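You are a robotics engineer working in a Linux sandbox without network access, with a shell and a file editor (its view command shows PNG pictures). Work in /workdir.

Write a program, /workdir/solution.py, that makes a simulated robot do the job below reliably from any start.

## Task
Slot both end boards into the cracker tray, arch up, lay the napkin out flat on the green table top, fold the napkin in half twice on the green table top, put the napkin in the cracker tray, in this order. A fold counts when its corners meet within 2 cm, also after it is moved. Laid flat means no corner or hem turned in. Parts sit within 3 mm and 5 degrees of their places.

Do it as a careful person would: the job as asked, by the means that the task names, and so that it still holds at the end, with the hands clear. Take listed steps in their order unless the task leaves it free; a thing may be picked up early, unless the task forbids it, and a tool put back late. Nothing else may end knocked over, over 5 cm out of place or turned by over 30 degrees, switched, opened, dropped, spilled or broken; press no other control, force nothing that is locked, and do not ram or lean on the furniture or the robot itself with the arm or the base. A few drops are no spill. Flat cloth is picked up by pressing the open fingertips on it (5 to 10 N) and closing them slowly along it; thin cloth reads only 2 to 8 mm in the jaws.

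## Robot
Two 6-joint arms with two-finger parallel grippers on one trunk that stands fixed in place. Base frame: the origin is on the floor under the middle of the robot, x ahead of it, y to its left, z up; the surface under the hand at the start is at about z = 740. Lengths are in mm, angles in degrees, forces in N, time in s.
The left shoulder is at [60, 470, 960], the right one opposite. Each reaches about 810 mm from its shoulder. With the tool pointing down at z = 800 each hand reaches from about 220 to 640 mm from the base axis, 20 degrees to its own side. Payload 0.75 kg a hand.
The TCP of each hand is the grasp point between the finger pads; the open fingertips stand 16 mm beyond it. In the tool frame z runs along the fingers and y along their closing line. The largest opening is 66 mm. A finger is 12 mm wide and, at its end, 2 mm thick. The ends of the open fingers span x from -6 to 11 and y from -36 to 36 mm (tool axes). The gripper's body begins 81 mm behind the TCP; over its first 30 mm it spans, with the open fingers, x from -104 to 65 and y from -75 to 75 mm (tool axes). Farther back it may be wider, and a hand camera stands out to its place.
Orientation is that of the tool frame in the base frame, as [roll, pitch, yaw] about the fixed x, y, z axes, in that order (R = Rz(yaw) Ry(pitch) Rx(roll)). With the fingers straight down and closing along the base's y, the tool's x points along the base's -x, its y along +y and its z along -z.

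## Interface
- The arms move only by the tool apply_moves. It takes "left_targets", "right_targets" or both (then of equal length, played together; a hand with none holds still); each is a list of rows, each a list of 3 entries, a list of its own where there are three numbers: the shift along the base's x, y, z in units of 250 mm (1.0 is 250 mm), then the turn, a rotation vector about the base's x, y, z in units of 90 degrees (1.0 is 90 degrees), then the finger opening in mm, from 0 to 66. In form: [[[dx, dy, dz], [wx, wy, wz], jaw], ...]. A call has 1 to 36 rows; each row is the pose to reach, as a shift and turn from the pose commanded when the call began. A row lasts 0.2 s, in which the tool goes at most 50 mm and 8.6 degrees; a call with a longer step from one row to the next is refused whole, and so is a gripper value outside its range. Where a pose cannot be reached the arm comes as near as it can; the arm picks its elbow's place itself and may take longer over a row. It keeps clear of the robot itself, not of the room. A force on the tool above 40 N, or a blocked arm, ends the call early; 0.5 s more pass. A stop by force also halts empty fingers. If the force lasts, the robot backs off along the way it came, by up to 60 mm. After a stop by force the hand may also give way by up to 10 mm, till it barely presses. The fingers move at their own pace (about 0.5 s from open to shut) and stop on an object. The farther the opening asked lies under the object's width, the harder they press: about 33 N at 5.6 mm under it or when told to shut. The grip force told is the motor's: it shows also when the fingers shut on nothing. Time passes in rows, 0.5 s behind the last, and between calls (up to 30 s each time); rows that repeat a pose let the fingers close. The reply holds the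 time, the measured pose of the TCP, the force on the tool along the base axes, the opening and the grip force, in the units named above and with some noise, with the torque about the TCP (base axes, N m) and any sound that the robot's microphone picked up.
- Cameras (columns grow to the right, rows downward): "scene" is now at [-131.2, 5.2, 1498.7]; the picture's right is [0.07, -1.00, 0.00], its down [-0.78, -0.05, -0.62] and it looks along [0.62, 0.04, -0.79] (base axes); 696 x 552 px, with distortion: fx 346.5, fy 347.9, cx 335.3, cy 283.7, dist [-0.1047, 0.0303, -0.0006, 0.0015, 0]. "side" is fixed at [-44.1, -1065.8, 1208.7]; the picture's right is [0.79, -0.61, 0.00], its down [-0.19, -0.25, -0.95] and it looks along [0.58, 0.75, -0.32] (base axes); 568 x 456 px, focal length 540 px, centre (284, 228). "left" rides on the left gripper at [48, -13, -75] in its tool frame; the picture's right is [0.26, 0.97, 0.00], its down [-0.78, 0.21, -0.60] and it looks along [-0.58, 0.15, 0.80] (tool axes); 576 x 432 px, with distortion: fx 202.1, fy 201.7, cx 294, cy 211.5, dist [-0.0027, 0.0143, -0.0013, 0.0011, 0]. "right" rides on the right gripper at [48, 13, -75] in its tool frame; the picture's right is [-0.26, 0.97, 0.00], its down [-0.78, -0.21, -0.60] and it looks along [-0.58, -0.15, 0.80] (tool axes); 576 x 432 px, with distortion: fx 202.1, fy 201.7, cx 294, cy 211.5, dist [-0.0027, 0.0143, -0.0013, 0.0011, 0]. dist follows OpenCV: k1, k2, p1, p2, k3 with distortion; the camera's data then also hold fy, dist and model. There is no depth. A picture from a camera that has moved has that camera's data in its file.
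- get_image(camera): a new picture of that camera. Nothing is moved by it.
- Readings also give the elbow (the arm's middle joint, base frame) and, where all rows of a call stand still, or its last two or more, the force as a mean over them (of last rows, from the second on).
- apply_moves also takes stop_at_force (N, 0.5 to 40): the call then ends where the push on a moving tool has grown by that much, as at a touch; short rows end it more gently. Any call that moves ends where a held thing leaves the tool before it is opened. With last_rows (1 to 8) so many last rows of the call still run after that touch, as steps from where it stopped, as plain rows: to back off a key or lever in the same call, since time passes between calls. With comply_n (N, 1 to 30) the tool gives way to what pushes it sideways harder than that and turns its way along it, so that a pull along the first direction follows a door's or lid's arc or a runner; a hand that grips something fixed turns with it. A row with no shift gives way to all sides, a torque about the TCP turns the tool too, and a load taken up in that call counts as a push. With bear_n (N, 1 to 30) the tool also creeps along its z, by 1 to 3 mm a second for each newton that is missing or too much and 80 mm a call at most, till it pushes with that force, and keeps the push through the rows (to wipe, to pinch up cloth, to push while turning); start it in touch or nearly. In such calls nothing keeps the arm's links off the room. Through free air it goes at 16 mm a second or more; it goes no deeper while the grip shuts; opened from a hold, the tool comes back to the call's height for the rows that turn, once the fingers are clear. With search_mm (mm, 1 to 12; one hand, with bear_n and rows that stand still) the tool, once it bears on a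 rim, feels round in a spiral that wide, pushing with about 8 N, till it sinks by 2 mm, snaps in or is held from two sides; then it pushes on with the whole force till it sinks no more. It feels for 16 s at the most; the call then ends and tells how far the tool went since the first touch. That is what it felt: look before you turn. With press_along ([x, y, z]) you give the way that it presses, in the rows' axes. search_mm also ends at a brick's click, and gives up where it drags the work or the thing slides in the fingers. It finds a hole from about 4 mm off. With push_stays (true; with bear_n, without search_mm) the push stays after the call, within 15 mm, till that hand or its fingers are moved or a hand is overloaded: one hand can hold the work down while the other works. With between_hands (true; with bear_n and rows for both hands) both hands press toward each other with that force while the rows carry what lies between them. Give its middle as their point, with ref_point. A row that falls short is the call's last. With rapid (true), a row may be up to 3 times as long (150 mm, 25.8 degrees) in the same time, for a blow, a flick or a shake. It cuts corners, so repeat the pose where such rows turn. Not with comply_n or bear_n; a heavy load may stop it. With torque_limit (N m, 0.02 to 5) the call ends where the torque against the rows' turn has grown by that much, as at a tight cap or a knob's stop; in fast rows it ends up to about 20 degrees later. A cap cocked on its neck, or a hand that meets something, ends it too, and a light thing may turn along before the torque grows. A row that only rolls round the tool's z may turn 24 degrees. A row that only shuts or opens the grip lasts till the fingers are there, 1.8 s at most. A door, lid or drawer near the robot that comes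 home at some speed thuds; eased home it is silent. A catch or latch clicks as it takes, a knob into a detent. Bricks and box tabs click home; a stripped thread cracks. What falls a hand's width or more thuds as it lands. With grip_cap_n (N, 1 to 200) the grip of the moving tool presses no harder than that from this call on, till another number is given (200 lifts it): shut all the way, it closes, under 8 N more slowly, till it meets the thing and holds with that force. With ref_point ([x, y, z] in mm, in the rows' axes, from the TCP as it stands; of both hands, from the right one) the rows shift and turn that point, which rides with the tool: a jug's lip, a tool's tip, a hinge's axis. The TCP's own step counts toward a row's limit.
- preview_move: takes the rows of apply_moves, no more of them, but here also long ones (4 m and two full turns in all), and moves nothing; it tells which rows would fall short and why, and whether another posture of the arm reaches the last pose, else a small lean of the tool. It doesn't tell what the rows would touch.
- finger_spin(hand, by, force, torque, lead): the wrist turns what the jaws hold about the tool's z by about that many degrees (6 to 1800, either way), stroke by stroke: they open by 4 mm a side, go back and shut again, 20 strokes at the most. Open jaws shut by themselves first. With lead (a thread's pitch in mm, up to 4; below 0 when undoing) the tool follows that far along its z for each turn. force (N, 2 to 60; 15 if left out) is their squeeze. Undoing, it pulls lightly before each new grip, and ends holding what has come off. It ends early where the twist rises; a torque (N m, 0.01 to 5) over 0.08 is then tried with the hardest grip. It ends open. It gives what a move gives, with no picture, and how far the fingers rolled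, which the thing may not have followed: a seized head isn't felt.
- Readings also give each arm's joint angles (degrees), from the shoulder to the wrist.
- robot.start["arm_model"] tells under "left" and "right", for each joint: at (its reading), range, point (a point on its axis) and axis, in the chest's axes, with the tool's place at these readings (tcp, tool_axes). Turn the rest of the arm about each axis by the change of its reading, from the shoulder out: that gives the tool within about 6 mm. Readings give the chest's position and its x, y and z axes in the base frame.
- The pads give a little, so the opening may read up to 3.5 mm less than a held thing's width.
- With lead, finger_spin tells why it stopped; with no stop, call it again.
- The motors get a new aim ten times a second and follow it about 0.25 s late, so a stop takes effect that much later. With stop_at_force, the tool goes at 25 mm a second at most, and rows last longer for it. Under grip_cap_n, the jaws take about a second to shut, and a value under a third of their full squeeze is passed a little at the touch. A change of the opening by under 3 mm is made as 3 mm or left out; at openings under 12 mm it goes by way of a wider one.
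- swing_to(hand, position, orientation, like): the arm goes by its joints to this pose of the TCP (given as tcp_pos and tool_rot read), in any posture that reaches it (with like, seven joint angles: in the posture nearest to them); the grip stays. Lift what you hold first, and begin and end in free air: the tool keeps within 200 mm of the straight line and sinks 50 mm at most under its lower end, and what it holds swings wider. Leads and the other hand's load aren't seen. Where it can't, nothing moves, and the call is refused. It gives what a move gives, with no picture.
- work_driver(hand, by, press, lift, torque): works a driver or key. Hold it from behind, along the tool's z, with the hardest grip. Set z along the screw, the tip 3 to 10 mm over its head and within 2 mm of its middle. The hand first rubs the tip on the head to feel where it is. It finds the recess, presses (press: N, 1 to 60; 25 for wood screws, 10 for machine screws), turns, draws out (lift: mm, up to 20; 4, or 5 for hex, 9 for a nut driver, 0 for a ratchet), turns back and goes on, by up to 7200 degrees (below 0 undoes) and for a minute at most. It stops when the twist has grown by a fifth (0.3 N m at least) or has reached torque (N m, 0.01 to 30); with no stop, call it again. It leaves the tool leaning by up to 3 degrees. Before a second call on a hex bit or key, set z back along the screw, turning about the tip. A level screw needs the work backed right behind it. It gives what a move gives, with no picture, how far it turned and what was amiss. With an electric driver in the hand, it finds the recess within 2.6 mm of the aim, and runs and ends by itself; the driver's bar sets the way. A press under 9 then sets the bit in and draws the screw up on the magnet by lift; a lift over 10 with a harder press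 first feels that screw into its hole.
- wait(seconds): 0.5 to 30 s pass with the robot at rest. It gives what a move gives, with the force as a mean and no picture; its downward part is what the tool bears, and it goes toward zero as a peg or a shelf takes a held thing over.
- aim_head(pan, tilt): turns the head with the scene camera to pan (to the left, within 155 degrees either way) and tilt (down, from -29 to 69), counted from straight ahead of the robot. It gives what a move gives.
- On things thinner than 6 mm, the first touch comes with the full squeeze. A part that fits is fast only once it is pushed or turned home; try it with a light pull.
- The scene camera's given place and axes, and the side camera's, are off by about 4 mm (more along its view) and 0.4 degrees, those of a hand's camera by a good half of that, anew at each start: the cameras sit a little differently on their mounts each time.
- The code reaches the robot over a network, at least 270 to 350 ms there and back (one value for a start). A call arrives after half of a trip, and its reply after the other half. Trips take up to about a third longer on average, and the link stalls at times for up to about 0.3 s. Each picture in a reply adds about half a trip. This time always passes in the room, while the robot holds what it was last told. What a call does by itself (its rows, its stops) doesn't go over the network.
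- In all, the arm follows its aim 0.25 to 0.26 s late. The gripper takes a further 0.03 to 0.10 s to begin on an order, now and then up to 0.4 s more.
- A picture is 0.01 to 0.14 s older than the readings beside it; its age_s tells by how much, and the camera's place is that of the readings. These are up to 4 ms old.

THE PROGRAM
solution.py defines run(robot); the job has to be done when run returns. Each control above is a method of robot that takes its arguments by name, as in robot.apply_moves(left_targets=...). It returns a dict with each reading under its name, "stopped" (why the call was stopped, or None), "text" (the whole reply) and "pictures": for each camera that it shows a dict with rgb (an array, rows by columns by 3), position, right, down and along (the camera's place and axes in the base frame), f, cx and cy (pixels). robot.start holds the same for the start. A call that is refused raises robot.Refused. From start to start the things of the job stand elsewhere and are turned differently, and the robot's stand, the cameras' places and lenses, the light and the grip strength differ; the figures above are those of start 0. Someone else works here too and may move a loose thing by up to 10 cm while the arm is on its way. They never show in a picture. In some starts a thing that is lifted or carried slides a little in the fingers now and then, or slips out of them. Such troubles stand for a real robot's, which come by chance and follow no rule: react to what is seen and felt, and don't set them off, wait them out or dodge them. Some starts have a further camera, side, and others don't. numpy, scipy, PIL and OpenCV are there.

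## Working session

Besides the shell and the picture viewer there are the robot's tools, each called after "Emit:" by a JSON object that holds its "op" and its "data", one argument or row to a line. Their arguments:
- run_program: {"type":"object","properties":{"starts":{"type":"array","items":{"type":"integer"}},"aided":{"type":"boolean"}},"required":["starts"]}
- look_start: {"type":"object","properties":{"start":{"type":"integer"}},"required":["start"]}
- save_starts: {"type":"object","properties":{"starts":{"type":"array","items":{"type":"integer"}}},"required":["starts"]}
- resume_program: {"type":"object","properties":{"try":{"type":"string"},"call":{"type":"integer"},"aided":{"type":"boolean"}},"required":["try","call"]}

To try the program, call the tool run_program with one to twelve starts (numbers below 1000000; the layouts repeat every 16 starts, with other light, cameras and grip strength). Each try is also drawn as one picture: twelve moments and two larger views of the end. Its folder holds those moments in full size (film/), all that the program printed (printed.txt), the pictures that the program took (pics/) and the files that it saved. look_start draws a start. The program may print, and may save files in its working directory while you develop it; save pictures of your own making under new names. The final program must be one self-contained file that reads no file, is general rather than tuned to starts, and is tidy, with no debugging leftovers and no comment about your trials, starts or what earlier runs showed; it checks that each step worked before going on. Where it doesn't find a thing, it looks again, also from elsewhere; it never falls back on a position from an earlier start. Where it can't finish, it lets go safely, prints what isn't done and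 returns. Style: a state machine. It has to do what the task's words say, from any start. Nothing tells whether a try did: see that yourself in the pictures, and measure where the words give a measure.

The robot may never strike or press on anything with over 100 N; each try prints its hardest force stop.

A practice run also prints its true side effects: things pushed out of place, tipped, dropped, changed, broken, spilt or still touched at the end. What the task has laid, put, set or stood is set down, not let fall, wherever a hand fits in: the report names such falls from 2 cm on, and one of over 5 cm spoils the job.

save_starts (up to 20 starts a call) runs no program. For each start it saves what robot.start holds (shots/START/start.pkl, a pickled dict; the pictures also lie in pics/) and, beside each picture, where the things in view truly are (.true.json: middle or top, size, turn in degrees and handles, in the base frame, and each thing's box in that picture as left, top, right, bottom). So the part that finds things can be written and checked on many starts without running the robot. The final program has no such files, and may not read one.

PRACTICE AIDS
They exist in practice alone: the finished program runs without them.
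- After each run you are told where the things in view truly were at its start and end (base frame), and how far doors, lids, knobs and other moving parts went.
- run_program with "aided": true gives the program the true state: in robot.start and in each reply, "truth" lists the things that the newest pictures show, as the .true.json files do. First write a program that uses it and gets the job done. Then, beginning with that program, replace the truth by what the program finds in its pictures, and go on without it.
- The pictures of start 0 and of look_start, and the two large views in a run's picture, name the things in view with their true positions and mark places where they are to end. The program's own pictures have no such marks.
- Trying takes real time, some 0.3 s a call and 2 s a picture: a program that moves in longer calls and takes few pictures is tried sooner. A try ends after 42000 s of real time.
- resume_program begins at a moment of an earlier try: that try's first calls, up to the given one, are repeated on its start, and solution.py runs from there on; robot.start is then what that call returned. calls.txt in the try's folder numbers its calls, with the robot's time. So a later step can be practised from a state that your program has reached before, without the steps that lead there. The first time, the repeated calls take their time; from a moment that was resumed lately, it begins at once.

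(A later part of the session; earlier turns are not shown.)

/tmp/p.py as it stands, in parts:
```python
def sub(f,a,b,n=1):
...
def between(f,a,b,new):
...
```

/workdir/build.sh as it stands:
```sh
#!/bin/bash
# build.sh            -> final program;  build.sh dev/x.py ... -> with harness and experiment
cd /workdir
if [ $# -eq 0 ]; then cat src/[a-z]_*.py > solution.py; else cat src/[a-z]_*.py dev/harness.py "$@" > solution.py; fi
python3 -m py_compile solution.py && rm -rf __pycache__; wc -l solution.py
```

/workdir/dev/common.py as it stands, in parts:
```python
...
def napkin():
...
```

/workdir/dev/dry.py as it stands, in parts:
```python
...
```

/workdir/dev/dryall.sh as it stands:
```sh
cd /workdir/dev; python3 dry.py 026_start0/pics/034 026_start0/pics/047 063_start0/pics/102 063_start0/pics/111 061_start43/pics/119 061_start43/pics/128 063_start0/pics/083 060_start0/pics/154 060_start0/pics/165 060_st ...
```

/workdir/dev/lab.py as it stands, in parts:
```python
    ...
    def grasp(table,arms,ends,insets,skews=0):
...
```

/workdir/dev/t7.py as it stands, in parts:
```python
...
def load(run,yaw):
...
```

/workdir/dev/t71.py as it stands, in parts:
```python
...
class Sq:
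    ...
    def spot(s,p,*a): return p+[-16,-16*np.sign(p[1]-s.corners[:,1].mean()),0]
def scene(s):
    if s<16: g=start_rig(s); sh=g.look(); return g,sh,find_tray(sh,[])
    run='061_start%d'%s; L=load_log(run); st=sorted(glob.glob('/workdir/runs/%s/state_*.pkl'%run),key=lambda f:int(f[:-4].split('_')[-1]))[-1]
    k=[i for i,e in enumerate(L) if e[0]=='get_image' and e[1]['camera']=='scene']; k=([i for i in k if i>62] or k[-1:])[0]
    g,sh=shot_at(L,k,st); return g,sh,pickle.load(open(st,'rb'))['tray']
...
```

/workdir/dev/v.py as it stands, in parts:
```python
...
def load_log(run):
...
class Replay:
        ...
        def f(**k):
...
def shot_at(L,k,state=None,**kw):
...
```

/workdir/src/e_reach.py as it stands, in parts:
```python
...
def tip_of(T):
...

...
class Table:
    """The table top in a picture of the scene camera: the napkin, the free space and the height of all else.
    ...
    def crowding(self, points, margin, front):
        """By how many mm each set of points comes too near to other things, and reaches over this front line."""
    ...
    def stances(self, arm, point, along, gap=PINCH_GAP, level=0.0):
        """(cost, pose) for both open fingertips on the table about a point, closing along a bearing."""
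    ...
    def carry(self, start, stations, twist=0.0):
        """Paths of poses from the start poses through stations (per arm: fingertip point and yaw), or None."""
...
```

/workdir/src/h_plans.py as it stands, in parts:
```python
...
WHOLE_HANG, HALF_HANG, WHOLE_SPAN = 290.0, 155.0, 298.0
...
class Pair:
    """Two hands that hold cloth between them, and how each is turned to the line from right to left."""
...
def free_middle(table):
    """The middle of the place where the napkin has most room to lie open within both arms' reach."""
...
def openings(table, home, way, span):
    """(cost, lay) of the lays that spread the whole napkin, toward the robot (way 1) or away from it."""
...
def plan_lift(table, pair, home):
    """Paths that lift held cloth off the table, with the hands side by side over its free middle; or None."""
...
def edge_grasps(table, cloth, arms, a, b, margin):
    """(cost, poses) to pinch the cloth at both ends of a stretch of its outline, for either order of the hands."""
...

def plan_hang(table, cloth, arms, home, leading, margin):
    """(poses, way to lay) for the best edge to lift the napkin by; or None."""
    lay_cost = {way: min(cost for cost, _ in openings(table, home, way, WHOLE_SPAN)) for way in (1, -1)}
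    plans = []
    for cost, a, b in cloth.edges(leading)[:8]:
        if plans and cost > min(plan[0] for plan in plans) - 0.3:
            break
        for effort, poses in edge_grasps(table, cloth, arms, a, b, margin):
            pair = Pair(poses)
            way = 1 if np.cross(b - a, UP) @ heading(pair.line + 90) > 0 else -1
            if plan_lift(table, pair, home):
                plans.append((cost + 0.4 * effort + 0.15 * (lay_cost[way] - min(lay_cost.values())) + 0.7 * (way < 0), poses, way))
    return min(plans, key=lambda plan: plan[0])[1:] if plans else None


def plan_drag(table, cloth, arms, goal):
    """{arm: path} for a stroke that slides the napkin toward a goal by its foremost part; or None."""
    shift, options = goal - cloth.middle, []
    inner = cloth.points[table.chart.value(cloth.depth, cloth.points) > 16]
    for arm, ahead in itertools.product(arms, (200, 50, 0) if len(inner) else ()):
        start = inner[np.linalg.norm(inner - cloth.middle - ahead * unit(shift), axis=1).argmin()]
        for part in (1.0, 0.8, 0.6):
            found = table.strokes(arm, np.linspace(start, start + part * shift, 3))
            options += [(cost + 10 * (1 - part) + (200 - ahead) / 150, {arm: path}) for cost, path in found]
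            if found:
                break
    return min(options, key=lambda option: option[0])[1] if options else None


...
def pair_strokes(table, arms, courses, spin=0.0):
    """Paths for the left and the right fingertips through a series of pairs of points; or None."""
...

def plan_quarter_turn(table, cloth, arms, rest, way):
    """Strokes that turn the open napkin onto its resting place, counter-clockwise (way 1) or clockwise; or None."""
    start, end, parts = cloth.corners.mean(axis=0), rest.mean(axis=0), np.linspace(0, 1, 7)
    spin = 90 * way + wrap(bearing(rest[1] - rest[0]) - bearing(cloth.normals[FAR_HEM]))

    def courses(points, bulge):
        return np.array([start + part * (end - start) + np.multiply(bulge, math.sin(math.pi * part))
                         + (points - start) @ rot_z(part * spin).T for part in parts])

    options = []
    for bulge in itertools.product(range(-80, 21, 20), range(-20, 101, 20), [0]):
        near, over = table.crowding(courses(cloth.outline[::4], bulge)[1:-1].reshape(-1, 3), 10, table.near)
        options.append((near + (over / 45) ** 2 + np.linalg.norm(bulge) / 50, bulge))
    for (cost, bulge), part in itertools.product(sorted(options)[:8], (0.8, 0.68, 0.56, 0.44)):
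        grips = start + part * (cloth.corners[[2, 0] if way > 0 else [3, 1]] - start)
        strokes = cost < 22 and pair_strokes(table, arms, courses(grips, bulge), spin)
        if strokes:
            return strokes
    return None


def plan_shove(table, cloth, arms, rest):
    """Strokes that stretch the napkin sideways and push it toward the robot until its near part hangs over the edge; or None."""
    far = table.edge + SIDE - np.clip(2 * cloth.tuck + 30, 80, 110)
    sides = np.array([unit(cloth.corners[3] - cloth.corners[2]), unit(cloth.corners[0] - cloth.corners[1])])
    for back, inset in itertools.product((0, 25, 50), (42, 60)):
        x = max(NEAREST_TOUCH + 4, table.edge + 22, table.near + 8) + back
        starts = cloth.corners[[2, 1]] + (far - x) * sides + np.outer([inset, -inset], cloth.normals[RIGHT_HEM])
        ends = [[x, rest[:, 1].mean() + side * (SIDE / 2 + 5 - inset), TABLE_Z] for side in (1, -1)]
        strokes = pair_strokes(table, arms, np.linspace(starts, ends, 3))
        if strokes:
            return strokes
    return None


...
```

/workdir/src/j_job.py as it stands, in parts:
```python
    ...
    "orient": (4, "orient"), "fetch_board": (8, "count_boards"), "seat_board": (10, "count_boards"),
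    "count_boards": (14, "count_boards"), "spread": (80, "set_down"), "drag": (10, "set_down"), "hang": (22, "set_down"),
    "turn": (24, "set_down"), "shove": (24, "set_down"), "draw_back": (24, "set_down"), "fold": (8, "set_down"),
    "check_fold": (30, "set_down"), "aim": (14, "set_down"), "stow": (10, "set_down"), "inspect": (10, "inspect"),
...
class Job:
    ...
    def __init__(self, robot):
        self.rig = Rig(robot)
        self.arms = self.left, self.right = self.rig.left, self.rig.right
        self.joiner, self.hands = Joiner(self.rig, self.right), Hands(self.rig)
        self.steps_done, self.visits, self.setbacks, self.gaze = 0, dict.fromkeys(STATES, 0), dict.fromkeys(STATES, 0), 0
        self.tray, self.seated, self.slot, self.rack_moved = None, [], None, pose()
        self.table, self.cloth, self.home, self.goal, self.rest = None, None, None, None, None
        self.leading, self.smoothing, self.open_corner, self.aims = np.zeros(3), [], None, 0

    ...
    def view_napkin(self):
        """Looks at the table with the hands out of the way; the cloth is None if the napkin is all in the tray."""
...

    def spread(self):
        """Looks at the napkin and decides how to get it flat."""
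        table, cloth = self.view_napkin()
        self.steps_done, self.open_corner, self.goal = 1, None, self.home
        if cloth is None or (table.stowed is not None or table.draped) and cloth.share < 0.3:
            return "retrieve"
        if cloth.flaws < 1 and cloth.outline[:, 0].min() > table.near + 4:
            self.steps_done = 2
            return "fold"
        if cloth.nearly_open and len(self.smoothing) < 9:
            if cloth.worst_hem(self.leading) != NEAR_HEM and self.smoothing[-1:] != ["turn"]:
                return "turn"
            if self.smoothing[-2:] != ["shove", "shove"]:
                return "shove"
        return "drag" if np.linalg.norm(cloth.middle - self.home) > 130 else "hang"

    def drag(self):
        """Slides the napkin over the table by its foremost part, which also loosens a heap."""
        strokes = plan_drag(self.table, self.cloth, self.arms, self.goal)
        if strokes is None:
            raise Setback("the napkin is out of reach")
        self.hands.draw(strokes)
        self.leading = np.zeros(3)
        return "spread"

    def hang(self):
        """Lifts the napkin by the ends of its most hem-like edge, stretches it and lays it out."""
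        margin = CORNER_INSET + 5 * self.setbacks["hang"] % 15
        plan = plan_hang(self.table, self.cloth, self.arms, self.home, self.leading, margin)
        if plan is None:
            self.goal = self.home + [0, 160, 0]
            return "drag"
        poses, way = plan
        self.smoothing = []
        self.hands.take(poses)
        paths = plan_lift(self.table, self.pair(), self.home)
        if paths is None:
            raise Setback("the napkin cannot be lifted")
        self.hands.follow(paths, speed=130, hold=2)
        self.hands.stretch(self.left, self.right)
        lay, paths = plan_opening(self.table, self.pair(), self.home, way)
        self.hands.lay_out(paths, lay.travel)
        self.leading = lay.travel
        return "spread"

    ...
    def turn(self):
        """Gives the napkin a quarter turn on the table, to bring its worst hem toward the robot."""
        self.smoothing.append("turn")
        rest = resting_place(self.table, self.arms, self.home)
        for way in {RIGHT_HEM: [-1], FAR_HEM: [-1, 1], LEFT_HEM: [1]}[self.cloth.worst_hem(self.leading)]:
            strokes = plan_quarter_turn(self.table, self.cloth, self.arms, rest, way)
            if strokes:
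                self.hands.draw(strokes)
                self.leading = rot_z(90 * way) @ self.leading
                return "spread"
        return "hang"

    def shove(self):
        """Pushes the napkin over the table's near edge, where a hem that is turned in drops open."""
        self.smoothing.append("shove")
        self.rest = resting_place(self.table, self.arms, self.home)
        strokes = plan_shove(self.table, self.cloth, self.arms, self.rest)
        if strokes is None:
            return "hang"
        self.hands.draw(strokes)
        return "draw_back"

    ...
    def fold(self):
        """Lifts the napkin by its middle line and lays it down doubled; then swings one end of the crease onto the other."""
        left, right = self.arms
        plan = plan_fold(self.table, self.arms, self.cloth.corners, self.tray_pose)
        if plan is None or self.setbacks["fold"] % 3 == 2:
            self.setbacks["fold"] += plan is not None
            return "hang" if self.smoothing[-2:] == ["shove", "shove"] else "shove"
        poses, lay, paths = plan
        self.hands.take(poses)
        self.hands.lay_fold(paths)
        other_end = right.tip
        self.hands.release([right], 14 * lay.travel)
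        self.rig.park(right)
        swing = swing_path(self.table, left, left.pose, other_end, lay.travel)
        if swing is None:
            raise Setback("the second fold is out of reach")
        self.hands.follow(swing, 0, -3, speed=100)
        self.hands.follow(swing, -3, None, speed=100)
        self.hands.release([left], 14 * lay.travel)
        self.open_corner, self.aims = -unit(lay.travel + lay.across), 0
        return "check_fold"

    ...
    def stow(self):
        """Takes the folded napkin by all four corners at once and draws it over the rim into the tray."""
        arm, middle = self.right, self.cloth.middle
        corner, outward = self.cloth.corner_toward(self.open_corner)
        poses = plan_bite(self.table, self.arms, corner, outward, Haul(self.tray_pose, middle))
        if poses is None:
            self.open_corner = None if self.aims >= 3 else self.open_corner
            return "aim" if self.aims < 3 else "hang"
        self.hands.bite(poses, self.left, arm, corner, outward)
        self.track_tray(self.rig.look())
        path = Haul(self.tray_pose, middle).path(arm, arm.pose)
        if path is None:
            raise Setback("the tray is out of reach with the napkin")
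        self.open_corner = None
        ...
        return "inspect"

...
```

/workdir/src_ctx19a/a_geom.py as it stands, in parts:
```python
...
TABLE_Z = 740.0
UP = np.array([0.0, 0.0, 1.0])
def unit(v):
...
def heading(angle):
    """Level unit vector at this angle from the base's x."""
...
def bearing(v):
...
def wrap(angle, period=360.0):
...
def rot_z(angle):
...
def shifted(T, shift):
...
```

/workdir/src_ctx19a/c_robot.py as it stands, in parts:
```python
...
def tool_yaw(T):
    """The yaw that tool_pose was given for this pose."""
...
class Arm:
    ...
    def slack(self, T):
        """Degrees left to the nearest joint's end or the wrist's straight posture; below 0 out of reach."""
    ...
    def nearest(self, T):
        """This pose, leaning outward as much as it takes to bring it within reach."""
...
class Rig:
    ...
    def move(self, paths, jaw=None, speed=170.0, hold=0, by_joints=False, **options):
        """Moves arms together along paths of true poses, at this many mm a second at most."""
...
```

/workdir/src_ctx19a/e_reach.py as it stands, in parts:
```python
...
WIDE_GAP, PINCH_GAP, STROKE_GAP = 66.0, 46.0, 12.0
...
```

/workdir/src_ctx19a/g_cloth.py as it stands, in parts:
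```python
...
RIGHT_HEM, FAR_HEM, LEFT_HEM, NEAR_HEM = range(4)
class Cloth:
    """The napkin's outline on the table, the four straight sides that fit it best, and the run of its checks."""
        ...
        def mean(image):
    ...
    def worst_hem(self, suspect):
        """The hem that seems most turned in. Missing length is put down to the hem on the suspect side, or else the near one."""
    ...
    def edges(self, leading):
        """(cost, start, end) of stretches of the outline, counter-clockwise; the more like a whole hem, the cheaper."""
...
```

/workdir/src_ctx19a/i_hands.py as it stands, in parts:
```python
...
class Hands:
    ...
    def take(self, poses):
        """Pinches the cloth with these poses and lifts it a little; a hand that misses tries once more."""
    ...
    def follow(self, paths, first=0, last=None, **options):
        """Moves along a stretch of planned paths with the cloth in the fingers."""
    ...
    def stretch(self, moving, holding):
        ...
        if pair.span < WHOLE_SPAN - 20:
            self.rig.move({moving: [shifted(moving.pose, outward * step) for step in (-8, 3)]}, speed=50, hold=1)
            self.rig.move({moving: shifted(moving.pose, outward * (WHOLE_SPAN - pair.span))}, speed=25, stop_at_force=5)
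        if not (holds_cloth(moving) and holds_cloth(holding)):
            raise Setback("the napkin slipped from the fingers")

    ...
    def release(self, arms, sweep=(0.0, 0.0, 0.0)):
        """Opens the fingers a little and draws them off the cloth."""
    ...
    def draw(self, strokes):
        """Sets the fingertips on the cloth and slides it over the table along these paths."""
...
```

```bash
cd /workdir; cp -r src src_ctx20a; cat > /tmp/ed11.py <<'E'
import sys; sys.path.insert(0,'/workdir/dev')
from p import *
between('h_plans.py','def plan_hang(','def plan_drag(','''def plan_hang(table, edges, cloth, arms, home, margin):
    """(cost, poses, way to lay) for the best of these edges to lift the napkin by; or None."""
    lay_cost = {way: min(cost for cost, _ in openings(table, home, way, WHOLE_SPAN)) for way in (1, -1)}
    plans = []
    for cost, a, b in edges[:8]:
        if plans and cost > min(plan[0] for plan in plans) - 0.3:
            break
        for effort, poses in edge_grasps(table, cloth, arms, a, b, margin):
            pair = Pair(poses)
            way = 1 if np.cross(b - a, UP) @ heading(pair.line + 90) > 0 else -1
            if plan_lift(table, pair, home):
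                plans.append((cost + 0.4 * effort + 0.15 * (lay_cost[way] - min(lay_cost.values())) + 0.7 * (way < 0), poses, way))
    return min(plans, key=lambda plan: plan[0], default=None)


def plan_peel(table, cloth, arm, side):
    """(pose, path) to pinch the napkin's tip on this side and carry it over the rest, to the table's free left part; or None."""
    tip, end = cloth.outline[np.argmax(cloth.outline @ side)], np.array([table.near + 110, 380, TABLE_Z + 10])
    spots = [(along, cloth.spot(tip, along, PINCH_GAP, 13)) for along in range(0, 180, 30)]
    grasps = [(cost + np.linalg.norm(spot - tip) / 10, T) for along, spot in spots if spot is not None
              for cost, T in table.stances(arm, spot, along)]
    for _, T in sorted(grasps, key=lambda grasp: grasp[0])[:6]:
        path = table.carry({arm: T}, [{arm: (tip_of(T) + part * (end - tip_of(T)) + UP * height, tool_yaw(T))}
                                      for part, height in ((0.03, 30), (0.25, 200), (0.55, 230), (0.8, 90), (1, 0))])
        if path:
            return {arm: T}, path
    return None


''')
between('h_plans.py','def plan_quarter_turn(','def plan_shove(','''def plan_turn(table, cloth, arms, end, spin):
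    """Strokes that turn the napkin counter-clockwise by this angle while its middle goes to this place; or None."""
    start, across = cloth.middle, heading(90 - spin / 2)

    def courses(points, bulge):
        return np.array([start + part * (end - start) + np.multiply(bulge, math.sin(math.pi * part))
                         + (points - start) @ rot_z(part * spin).T for part in np.linspace(0, 1, 7)])

    options = []
    for bulge in itertools.product(range(-80, 21, 20), range(-20, 101, 20), [0]):
        near, over = table.crowding(courses(cloth.outline[::4], bulge)[1:-1].reshape(-1, 3), 10, table.near)
        options.append((near + (over / 45) ** 2 + np.linalg.norm(bulge) / 50, bulge))
    extent = np.percentile((cloth.points - start) @ across, [100, 0])
    for (cost, bulge), part in itertools.product(sorted(options)[:8], (0.8, 0.68, 0.56, 0.44)):
        grips = [cloth.spot(start + part * reach * across, 0, 0, 16) for reach in extent]
        strokes = cost < 22 and all(grip is not None for grip in grips) and pair_strokes(table, arms, courses(grips, bulge), spin)
        if strokes:
            return strokes
    return None


def plan_swivel(table, cloth, arms, home, a, b):
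    """Strokes that bring this edge of the napkin to where both hands can take it, toward the robot if that is the nearer way."""
    facing = bearing(np.cross(b - a, UP))
    spin = -facing if abs(facing) < 55 else wrap(180 - facing)
    for part in (0.8, 0.55):
        edge = home + rot_z(part * spin) @ ((a + b) / 2 - cloth.middle)
        strokes = plan_turn(table, cloth, arms, home - [max(edge[0] - 565, 0), 0, 0], part * spin)
        if strokes:
            return strokes
    return None


''')
sub('i_hands.py','''            self.rig.move({moving: [shifted(moving.pose, outward * step) for step in (-8, 3)]}, speed=50, hold=1)
            self.rig.move({moving: shifted(moving.pose, outward * (WHOLE_SPAN - pair.span))}, speed=25, stop_at_force=5)
''','''            self.rig.move({moving: [moving.nearest(shifted(moving.pose, outward * step)) for step in (-8, 3)]}, speed=50, hold=1)
            taut = moving.nearest(shifted(moving.pose, outward * (WHOLE_SPAN - pair.span)))
            if moving.slack(taut) > 0:
                self.rig.move({moving: taut}, speed=25, stop_at_force=5)
''')
sub('j_job.py','''"drag": (10, "set_down"), "hang": (22, "set_down"),
    "turn"''','''"drag": (14, "set_down"), "peel": (8, "set_down"),
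    "hang": (22, "set_down"), "turn"''')
sub('j_job.py','''self.leading, self.smoothing, self.open_corner''','''self.leading, self.moves, self.open_corner''')
between('j_job.py','    def spread(self):','    def drag(self):','''    def spread(self):
        """Looks at the napkin and decides how to get it flat."""
        table, cloth = self.view_napkin()
        self.steps_done, self.goal = 1, self.home
        if cloth is None or (table.stowed is not None or table.draped) and cloth.share < 0.3:
            return "retrieve"
        if cloth.flaws < 1 and cloth.outline[:, 0].min() > table.near + 4:
            self.steps_done = 2
            return "fold"
        if cloth.nearly_open and "hang" in self.moves[-9:] + ["hang"] * (len(self.moves) < 9):
            if cloth.worst_hem(self.leading) != NEAR_HEM and not self.just("turn"):
                return "turn"
            if not self.just("shove", "shove"):
                return "shove"
        if np.linalg.norm(cloth.middle - self.home) > 130:
            return "drag"
        return "peel" if cloth.share < 0.35 and (self.just("fold") or self.just("hang")) else "hang"

    def just(self, *moves):
        """Whether these were the last things done to the napkin."""
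        return tuple(self.moves[-len(moves):]) == moves

    def note(self, move):
        self.moves.append(move)
        self.open_corner = None

''')
sub('j_job.py','''        self.hands.draw(strokes)
        self.leading = np.zeros(3)
        return "spread"
''','''        self.note("drag")
        self.hands.draw(strokes)
        self.leading = np.zeros(3)
        return "spread"

    def peel(self):
        """Opens a folded or tightly heaped napkin by carrying its uppermost corner over the rest."""
        plan = plan_peel(self.table, self.cloth, self.left, heading(-90) if self.open_corner is None else self.open_corner)
        if plan is None:
            return "hang"
        self.note("peel")
        self.hands.take(plan[0])
        self.hands.follow(plan[1], speed=130)
        self.hands.release([self.left])
        self.leading = np.zeros(3)
        return "spread"
''')
sub('j_job.py','''        plan = plan_hang(self.table, self.cloth, self.arms, self.home, self.leading, margin)
        if plan is None:
            self.goal = self.home + [0, 160, 0]
            return "drag"
        poses, way = plan
        self.smoothing = []
''','''        edges = self.cloth.edges(self.leading)
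        plan = plan_hang(self.table, edges, self.cloth, self.arms, self.home, margin)
        if edges and edges[0][0] < 3.5 and (plan is None or plan[0] > edges[0][0] + 3.5) and not self.just("swivel"):
            strokes = plan_swivel(self.table, self.cloth, self.arms, self.home, *edges[0][1:])
            if strokes:
                self.note("swivel")
                self.hands.draw(strokes)
                self.leading = np.zeros(3)
                return "spread"
        if plan is None:
            self.goal = self.home + [0, 160, 0]
            return "drag"
        _, poses, way = plan
        self.note("hang")
''')
sub('j_job.py','''        self.smoothing.append("turn")
''','''        self.note("turn")
''')
sub('j_job.py','''            strokes = plan_quarter_turn(self.table, self.cloth, self.arms, rest, way)
''','''            spin = 90 * way + wrap(bearing(rest[1] - rest[0]) - bearing(self.cloth.normals[FAR_HEM]))
            strokes = plan_turn(self.table, self.cloth, self.arms, rest.mean(axis=0), spin)
''')
sub('j_job.py','''        self.smoothing.append("shove")
''','''        self.note("shove")
''')
sub('j_job.py','''self.smoothing[-2:] == ["shove", "shove"] else "shove"
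        poses, lay, paths = plan
''','''self.just("shove", "shove") else "shove"
        poses, lay, paths = plan
        self.note("fold")
''')
sub('j_job.py','''        self.open_corner = None
        self.hands.follow({arm: path}, speed=90)''','''        self.note("stow")
        self.hands.follow({arm: path}, speed=90)''')
sub('j_job.py','''        if cloth.nearly_open and "hang" in self.moves[-9:] + ["hang"] * (len(self.moves) < 9):''','''        if cloth.nearly_open and (len(self.moves) < 9 or not set(self.moves[-9:]) <= {"turn", "shove"}):''')
sub('j_job.py','''(len(self.moves) < 9 or not set(self.moves[-9:]) <= {"turn", "shove"})''','''sum(move in ("turn", "shove") for move in self.moves[-9:]) < 9''')
E
python3 /tmp/ed11.py; grep -n "smoothing\|plan_quarter_turn\|plan_hang" -r src dev/trace.py dev/e43.py dev/t71.py dev/dry*.py; cat dev/e43.py; cat dev/trace.py; cat dev/dryall.sh
```

```text
src/j_job.py:211:        plan = plan_hang(self.table, edges, self.cloth, self.arms, self.home, margin)
src/h_plans.py:184:def plan_hang(table, edges, cloth, arms, home, margin):
dev/t71.py:18:    out+=' turn %s %s'%tuple(bool(plan_quarter_turn(t,q,arms,rest,w)) for w in(1,-1))
CAP=6000
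def experiment(R):
    J=Job(R); state='orient'; seq=''
    while state!='done':
        if time.time()-R.t0>CAP and state in('hang','drag','shove','turn','retrieve'): seq+='$'; break
        seq+={'spread':'','check_fold':'','set_down':'!','shove':'i','draw_back':'','stow':'T','fold':'F','fetch_board':'b','seat_board':'','orient':'','count_boards':'?'}.get(state,state[0])
        state=J.step(state)
    keepjob(J); print(seq,J.steps_done,naps()[-62:])
def safe(f,*a,**k):
    try: f(*a,**k)
    except Exception as e: note('HOOK FAILED',repr(e))
def wrapm(owner,name,after=None,before=None):
    f=getattr(owner,name) if not isinstance(owner,dict) else owner[name]
    def g(*a,**k):
        if before: safe(before,*a,**k)
        try: r=f(*a,**k)
        except Setback as e:
            note('SETBACK in',name,e); raise
        if after: safe(after,r,*a,**k)
        return r
    if isinstance(owner,dict): owner[name]=g
    else: setattr(owner,name,g)
def tb():
    return [(t['name'][:5],t['centre'],t['yaw'],t['tilt']) for n in ('cracker tray','end board') for t in R.thing(n)]
def keepjob(J):
    d=dict(head=J.rig.head_error,arms={a.name:(a.offsets,a.mount,a.side,a.jaw) for a in (J.left,J.right)},floor=(J.left.floor,J.right.floor),
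      tray=None if J.tray is None else J.tray[0].frame.world,extra=None if J.tray is None else J.tray[0].frame.world,grip=J.joiner.grip,
      vars={k:v for k,v in vars(J).items() if k not in('rig','arms','left','right','joiner','hands','tray','table','cloth','plan')})
    try: pickle.dump(d,open('state_%d.pkl'%(len(R.log)-1),'wb'))
    except Exception as e: note('keep failed',e)
    R.save()
def restorejob(J,path):
    d=pickle.load(open(path,'rb')); restore(J.rig,path); vars(J).update(d.get('vars',{}))
    J.tray=tray_bodies(d['extra'],J.seated); J.joiner.grip=d.get('grip'); J.left.floor,J.right.floor=d.get('floor',(0,0))
def trace_states():
    for n in STATES:
        wrapm(Job,n,before=lambda J,n=n:(note('=====',n),keepjob(J)))
def watch_after(r,J,shots,free,others=()):
    held=[b for b in free if b.frame.parent is shots[0].hand]
    D=inverse(J.drift)@J.arm.pose
    note('watch',(r*100).round().tolist(),'drift',D[:3,3]-J.arm.pose[:3,3],turn_vector(J.drift[:3,:3].T))
    note('   fit',[(b.frame.world[:3,3].round(1).tolist(),round(yaw_of(b.frame.world),1)) for b in free],[b.frame.play.change for b in held],'true',tb())
wrapm(Joiner,'measure',watch_after)
wrapm(Joiner,'go',lambda r,J,path,**k:note('go err',(inverse(J.drift)@J.arm.pose)[:3,3]-path[-1][:3,3],turn_vector((inverse(J.drift)@J.arm.pose)[:3,:3]@path[-1][:3,:3].T),'F',J.arm.force,'gap',J.arm.gap))
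wrapm(Joiner,'take',lambda r,J,*a:note('took gap',J.arm.gap,'F',J.arm.force,J.grip[:3,3],tb()))
wrapm(Joiner,'pull',lambda r,J,*a:note('pulled',tb()))
wrapm(Joiner,'lift',lambda r,J,*a:note('lifted',J.arm.gap,tb()))
wrapm(Joiner,'seat',lambda r,J,*a:note('seated',tb()))
wrapm(globals(),'plan_pull',lambda r,*a:note('plan pull',r[0][1,3],yaw_of(r[0])))
wrapm(globals(),'calibrate',lambda r,rig,sc,views,t:note('calib',len(views),r[:3,3],yaw_of(r),rig.left.offsets,rig.right.offsets,tb()))
trace_states()
def nap():
    n=R.thing('napkin')
    return (n[0]['own_corners'],'top',n[0]['top_z'],'open',n[0]['lies_open']) if n else ('unseen',)
def naps():
    n=R.thing('napkin')
    if not n: return 'unseen'
    C=np.array(n[0]['own_corners']); D=spatial.distance.pdist(C)
    return ' '.join('(%d,%d,%d)'%(c[0],c[1],c[2]-740) for c in C)+' top %d open %.2f d %s'%(n[0]['top_z']-740,n[0]['lies_open'],np.sort(D).round().astype(int))
def st(arms): return ' '.join('%s tip %s F %s gap %.1f fl %.1f'%(a.name[0],a.tip.round(),a.force.round(),a.gap,a.floor) for a in arms)
def view_after(r,J):
    c=J.cloth; note('VIEW',naps(),'stowed',J.table.stowed is not None,'near',J.table.near)
    if c is not None: note('   cloth',c.corners[:,:2].round().astype(int).tolist(),'len',c.lengths.round(),'blunt',c.blunt.round(),'rag',c.ragged.round(),'area %.2f skew %.0f flaws %.1f'%(c.share,c.skew,c.flaws))
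wrapm(Job,'view_napkin',view_after)
wrapm(Hands,'pinch',lambda r,H,poses,*a:note('pinch',st(poses),naps()))
wrapm(Hands,'follow',lambda r,H,paths,*a,**k:note('follow',st(paths),naps()))
wrapm(Hands,'release',lambda r,H,arms,*a,**k:note('released',naps()))
wrapm(Hands,'draw',lambda r,H,paths,*a,**k:note('drawn',naps()))
wrapm(Hands,'unpinch',lambda r,H,arms,*a,**k:note('unpinched',naps()))
wrapm(Hands,'stretch',lambda r,H,a,b:(note('stretched',st([a,b]),'span %.0f'%np.linalg.norm(a.tip-b.tip)),H.rig.look()))
def posenote(poses): return ' '.join('%s %s yaw %.0f lean %.0f%s'%(a.name[0],tip_of(T)[:2].round(),tool_yaw(T),math.degrees(math.acos(min(-T[2,2],1))),' askew'*bool(askew(T))) for a,T in poses.items())
wrapm(Hands,'take',before=lambda H,poses,*a,**k:note('take',posenote(poses)))
wrapm(Hands,'draw',before=lambda H,S:note('stroke',*['%s by %s'%(posenote({a:P[0]}),(tip_of(P[-1])-tip_of(P[0]))[:2].round()) for a,P in S.items()]))
def laynote(lay): return 'end %s line %d travel %s run %d'%(lay.end[:2],lay.line,lay.travel[:2],lay.run)
wrapm(globals(),'plan_opening',lambda r,t,p,h,way:note('lay',laynote(r[0]),'FLIP' if r[0].way!=way else '',posenote({a:P[-1] for a,P in r[1].items()})))
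wrapm(globals(),'plan_fold',lambda r,*a:note('lay',r and laynote(r[1])))
wrapm(Cloth,'edges',lambda r,*a:note('edges',[(round(float(c),1),a[:2].astype(int).tolist(),b[:2].astype(int).tolist()) for c,a,b in r[:3]]))
wrapm(Job,'inspect',lambda r,J:note('END',naps(),tb()))
wrapm(Hands,'lay_out',lambda r,H,paths,*a:note('laid out',naps()))
wrapm(Hands,"bear",lambda r,H,rows,f,**k:note('  bear',f,*['%s tip %s tilt %.1f gap %.1f'%(a.name[0],a.tip.round(1),tilt_of(a.pose),a.gap) for a in rows]))
wrapm(globals(),'find_corner',lambda r,s,c,o:note('corner',c,'->',r,'out',o[:2]))
wrapm(Hands,'twist',lambda r,H,*a:note('twisted',naps()),before=lambda H,a,A,B:note('twist',posenote({a:A}),posenote({a:B})))
wrapm(Hands,"bite",lambda r,H,P,pin,arm,*a:H.rig.look(arm),before=lambda H,P,*a:note("bite",posenote(P)))
cd /workdir/dev; python3 dry.py 026_start0/pics/034 026_start0/pics/047 063_start0/pics/102 063_start0/pics/111 061_start43/pics/119 061_start43/pics/128 063_start0/pics/083 060_start0/pics/154 060_start0/pics/165 060_start0/pics/193 2>&1 | tail -5
```

```bash
cd /workdir; python3 - <<'E'
import sys; sys.path.insert(0,'/workdir/dev')
from p import *
sub('j_job.py','''(self.just("fold") or self.just("hang"))''','''any(map(self.just, ("fold", "hang", "stow")))''')
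E
sed -i "s/bool(plan_quarter_turn(t,q,arms,rest,w))/bool(plan_turn(t,q,arms,rest.mean(axis=0),90*w))/" dev/t71.py
cd dev; cat > t78.py <<'E'
from v import *
import time
for s,k in ((36,90),(36,108),(36,217),(43,70),(47,90),(35,184),(35,196),(40,91),(39,138),(40,146),(47,220),(39,216),(36,178),(40,266)):
    run='061_start%s'%s; L=load_log(run)
    st=sorted(glob.glob('/workdir/runs/%s/state_*.pkl'%run),key=lambda f:int(f[:-4].split('_')[-1]))[-1]; tray=pickle.load(open(st,'rb'))['tray']
    g,sh=shot_at(L,k,st); T=Table(sh,tray); c=Cloth(T); home=free_middle(T); arms=g.left,g.right; t0=time.time()
    if c.share>.35:
        e=c.edges(np.zeros(3))[0]; S=plan_swivel(T,c,arms,home,*e[1:])
        print(s,k,'swivel',round(e[0],1),S and [(tip_of(P[0])[:2].round(),tip_of(P[-1])[:2].round(),round(wrap(tool_yaw(P[-1])-tool_yaw(P[0])))) for P in S.values()],'%.1fs'%(time.time()-t0))
    else:
        P=plan_peel(T,c,g.left,unit([1,-1,0]) if k in(138,146,220,266) else heading(-90))
        print(s,k,'peel',P and [tip_of(x).round() for x in [P[0][g.left]]+P[1][g.left][-1:]],'%.1fs'%(time.time()-t0))
E
python3 t78.py; python3 t71.py 0 1 4 32 41
```

```text
36 90 swivel 0.6 [(array([523., 223.]), array([335., 254.]), 68), (array([362.,  40.]), array([455.,  36.]), 68)] 0.3s
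36 108 swivel 1.3 [(array([512., 174.]), array([343., 227.]), 78), (array([352.,   1.]), array([488.,  33.]), 78)] 0.3s
36 217 swivel 2.9 [(array([555., 161.]), array([339., 211.]), 89), (array([352.,  -4.]), array([510.,  19.]), 89)] 0.3s
43 70 swivel 1.2 [(array([548., 226.]), array([332., 158.]), 93), (array([368.,  65.]), array([513., -13.]), 93)] 0.3s
47 90 swivel 0.6 [(array([446., 292.]), array([414., 301.]), -3), (array([457.,  14.]), array([410.,  22.]), -3)] 0.2s
35 184 swivel 2.7 [(array([504., 270.]), array([419., 197.]), 5), (array([496.,  27.]), array([433., -45.]), 5)] 0.3s
35 196 swivel 2.3 None 9.1s
40 91 swivel 1.3 [(array([516., 199.]), array([333., 227.]), 70), (array([328., -31.]), array([496., -29.]), 70)] 0.2s
39 138 peel [array([466., -57., 743.]), array([406., 380., 750.])] 0.1s
40 146 peel [array([501., -18., 743.]), array([338., 380., 750.])] 0.1s
47 220 peel [array([411.,  59., 740.]), array([338., 380., 750.])] 0.1s
39 216 peel [array([404., -62., 742.]), array([406., 380., 750.])] 0.1s
36 178 peel [array([372.,  62., 740.]), array([336., 380., 750.])] 0.1s
40 266 peel [array([491., -16., 743.]), array([338., 380., 750.])] 0.1smultiprocessing.pool.RemoteTraceback: 
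"""
Traceback (most recent call last):
  File "/workdir/dev/t71.py", line 18, in one
    out+=' turn %s %s'%tuple(bool(plan_turn(t,q,arms,rest.mean(axis=0),90*w)) for w in(1,-1))
                       ~~~~~^^^^^^^^^^^^^^^^^^^^^^^^^^^^^^^^^^^^^^^^^^^^^^^^^^^^^^^^^^^^^^^^^
  File "/workdir/dev/t71.py", line 18, in <genexpr>
    out+=' turn %s %s'%tuple(bool(plan_turn(t,q,arms,rest.mean(axis=0),90*w)) for w in(1,-1))
                                  ~~~~~~~~~^^^^^^^^^^^^^^^^^^^^^^^^^^^^^^^^^
  File "/workdir/src/h_plans.py", line 248, in plan_turn
    start, across = cloth.middle, heading(90 - spin / 2)
                    ^^^^^^^^^^^^
AttributeError: 'Sq' object has no attribute 'middle'
"""

The above exception was the direct cause of the following exception:

Traceback (most recent call last):
  File "/workdir/dev/t71.py", line 32, in <module>
    with mp.Pool(2) as p: print('\n'.join(p.map(one,[int(a) for a in sys.argv[1:]] or range(16))))
                                          ~~~~~^^^^^^^^^^^^^^^^^^^^^^^^^^^^^^^^^^^^^^^^^^^^^^^^^
AttributeError: 'Sq' object has no attribute 'middle'
```

```bash
cd /workdir; sed -i 's/^CAP=6000/CAP=4300/; s/in(.hang.,.drag.,.shove.,.turn.,.retrieve.)/in("hang","drag","shove","turn","retrieve","peel")/' dev/e43.py; ./build.sh dev/trace.py dev/e43.py; sh dev/dryall.sh; cp -r src src_065
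```

```text
2629 solution.py
hditihpr!r!r!r!r!r!rg 1 unseen
calls 170 sim 406 real 18
155 lines; []
```

```bash
cd /workdir; sed -i 's#061_start43/pics/128 063#061_start43/pics/128 063_start0/pics/111 063#' dev/dryall.sh; sh dev/dryall.sh; grep -c . dev/dry.py
```

```text
hditiFaTi 4 unseen
calls 115 sim 268 real 16
100 lines; []
16
```

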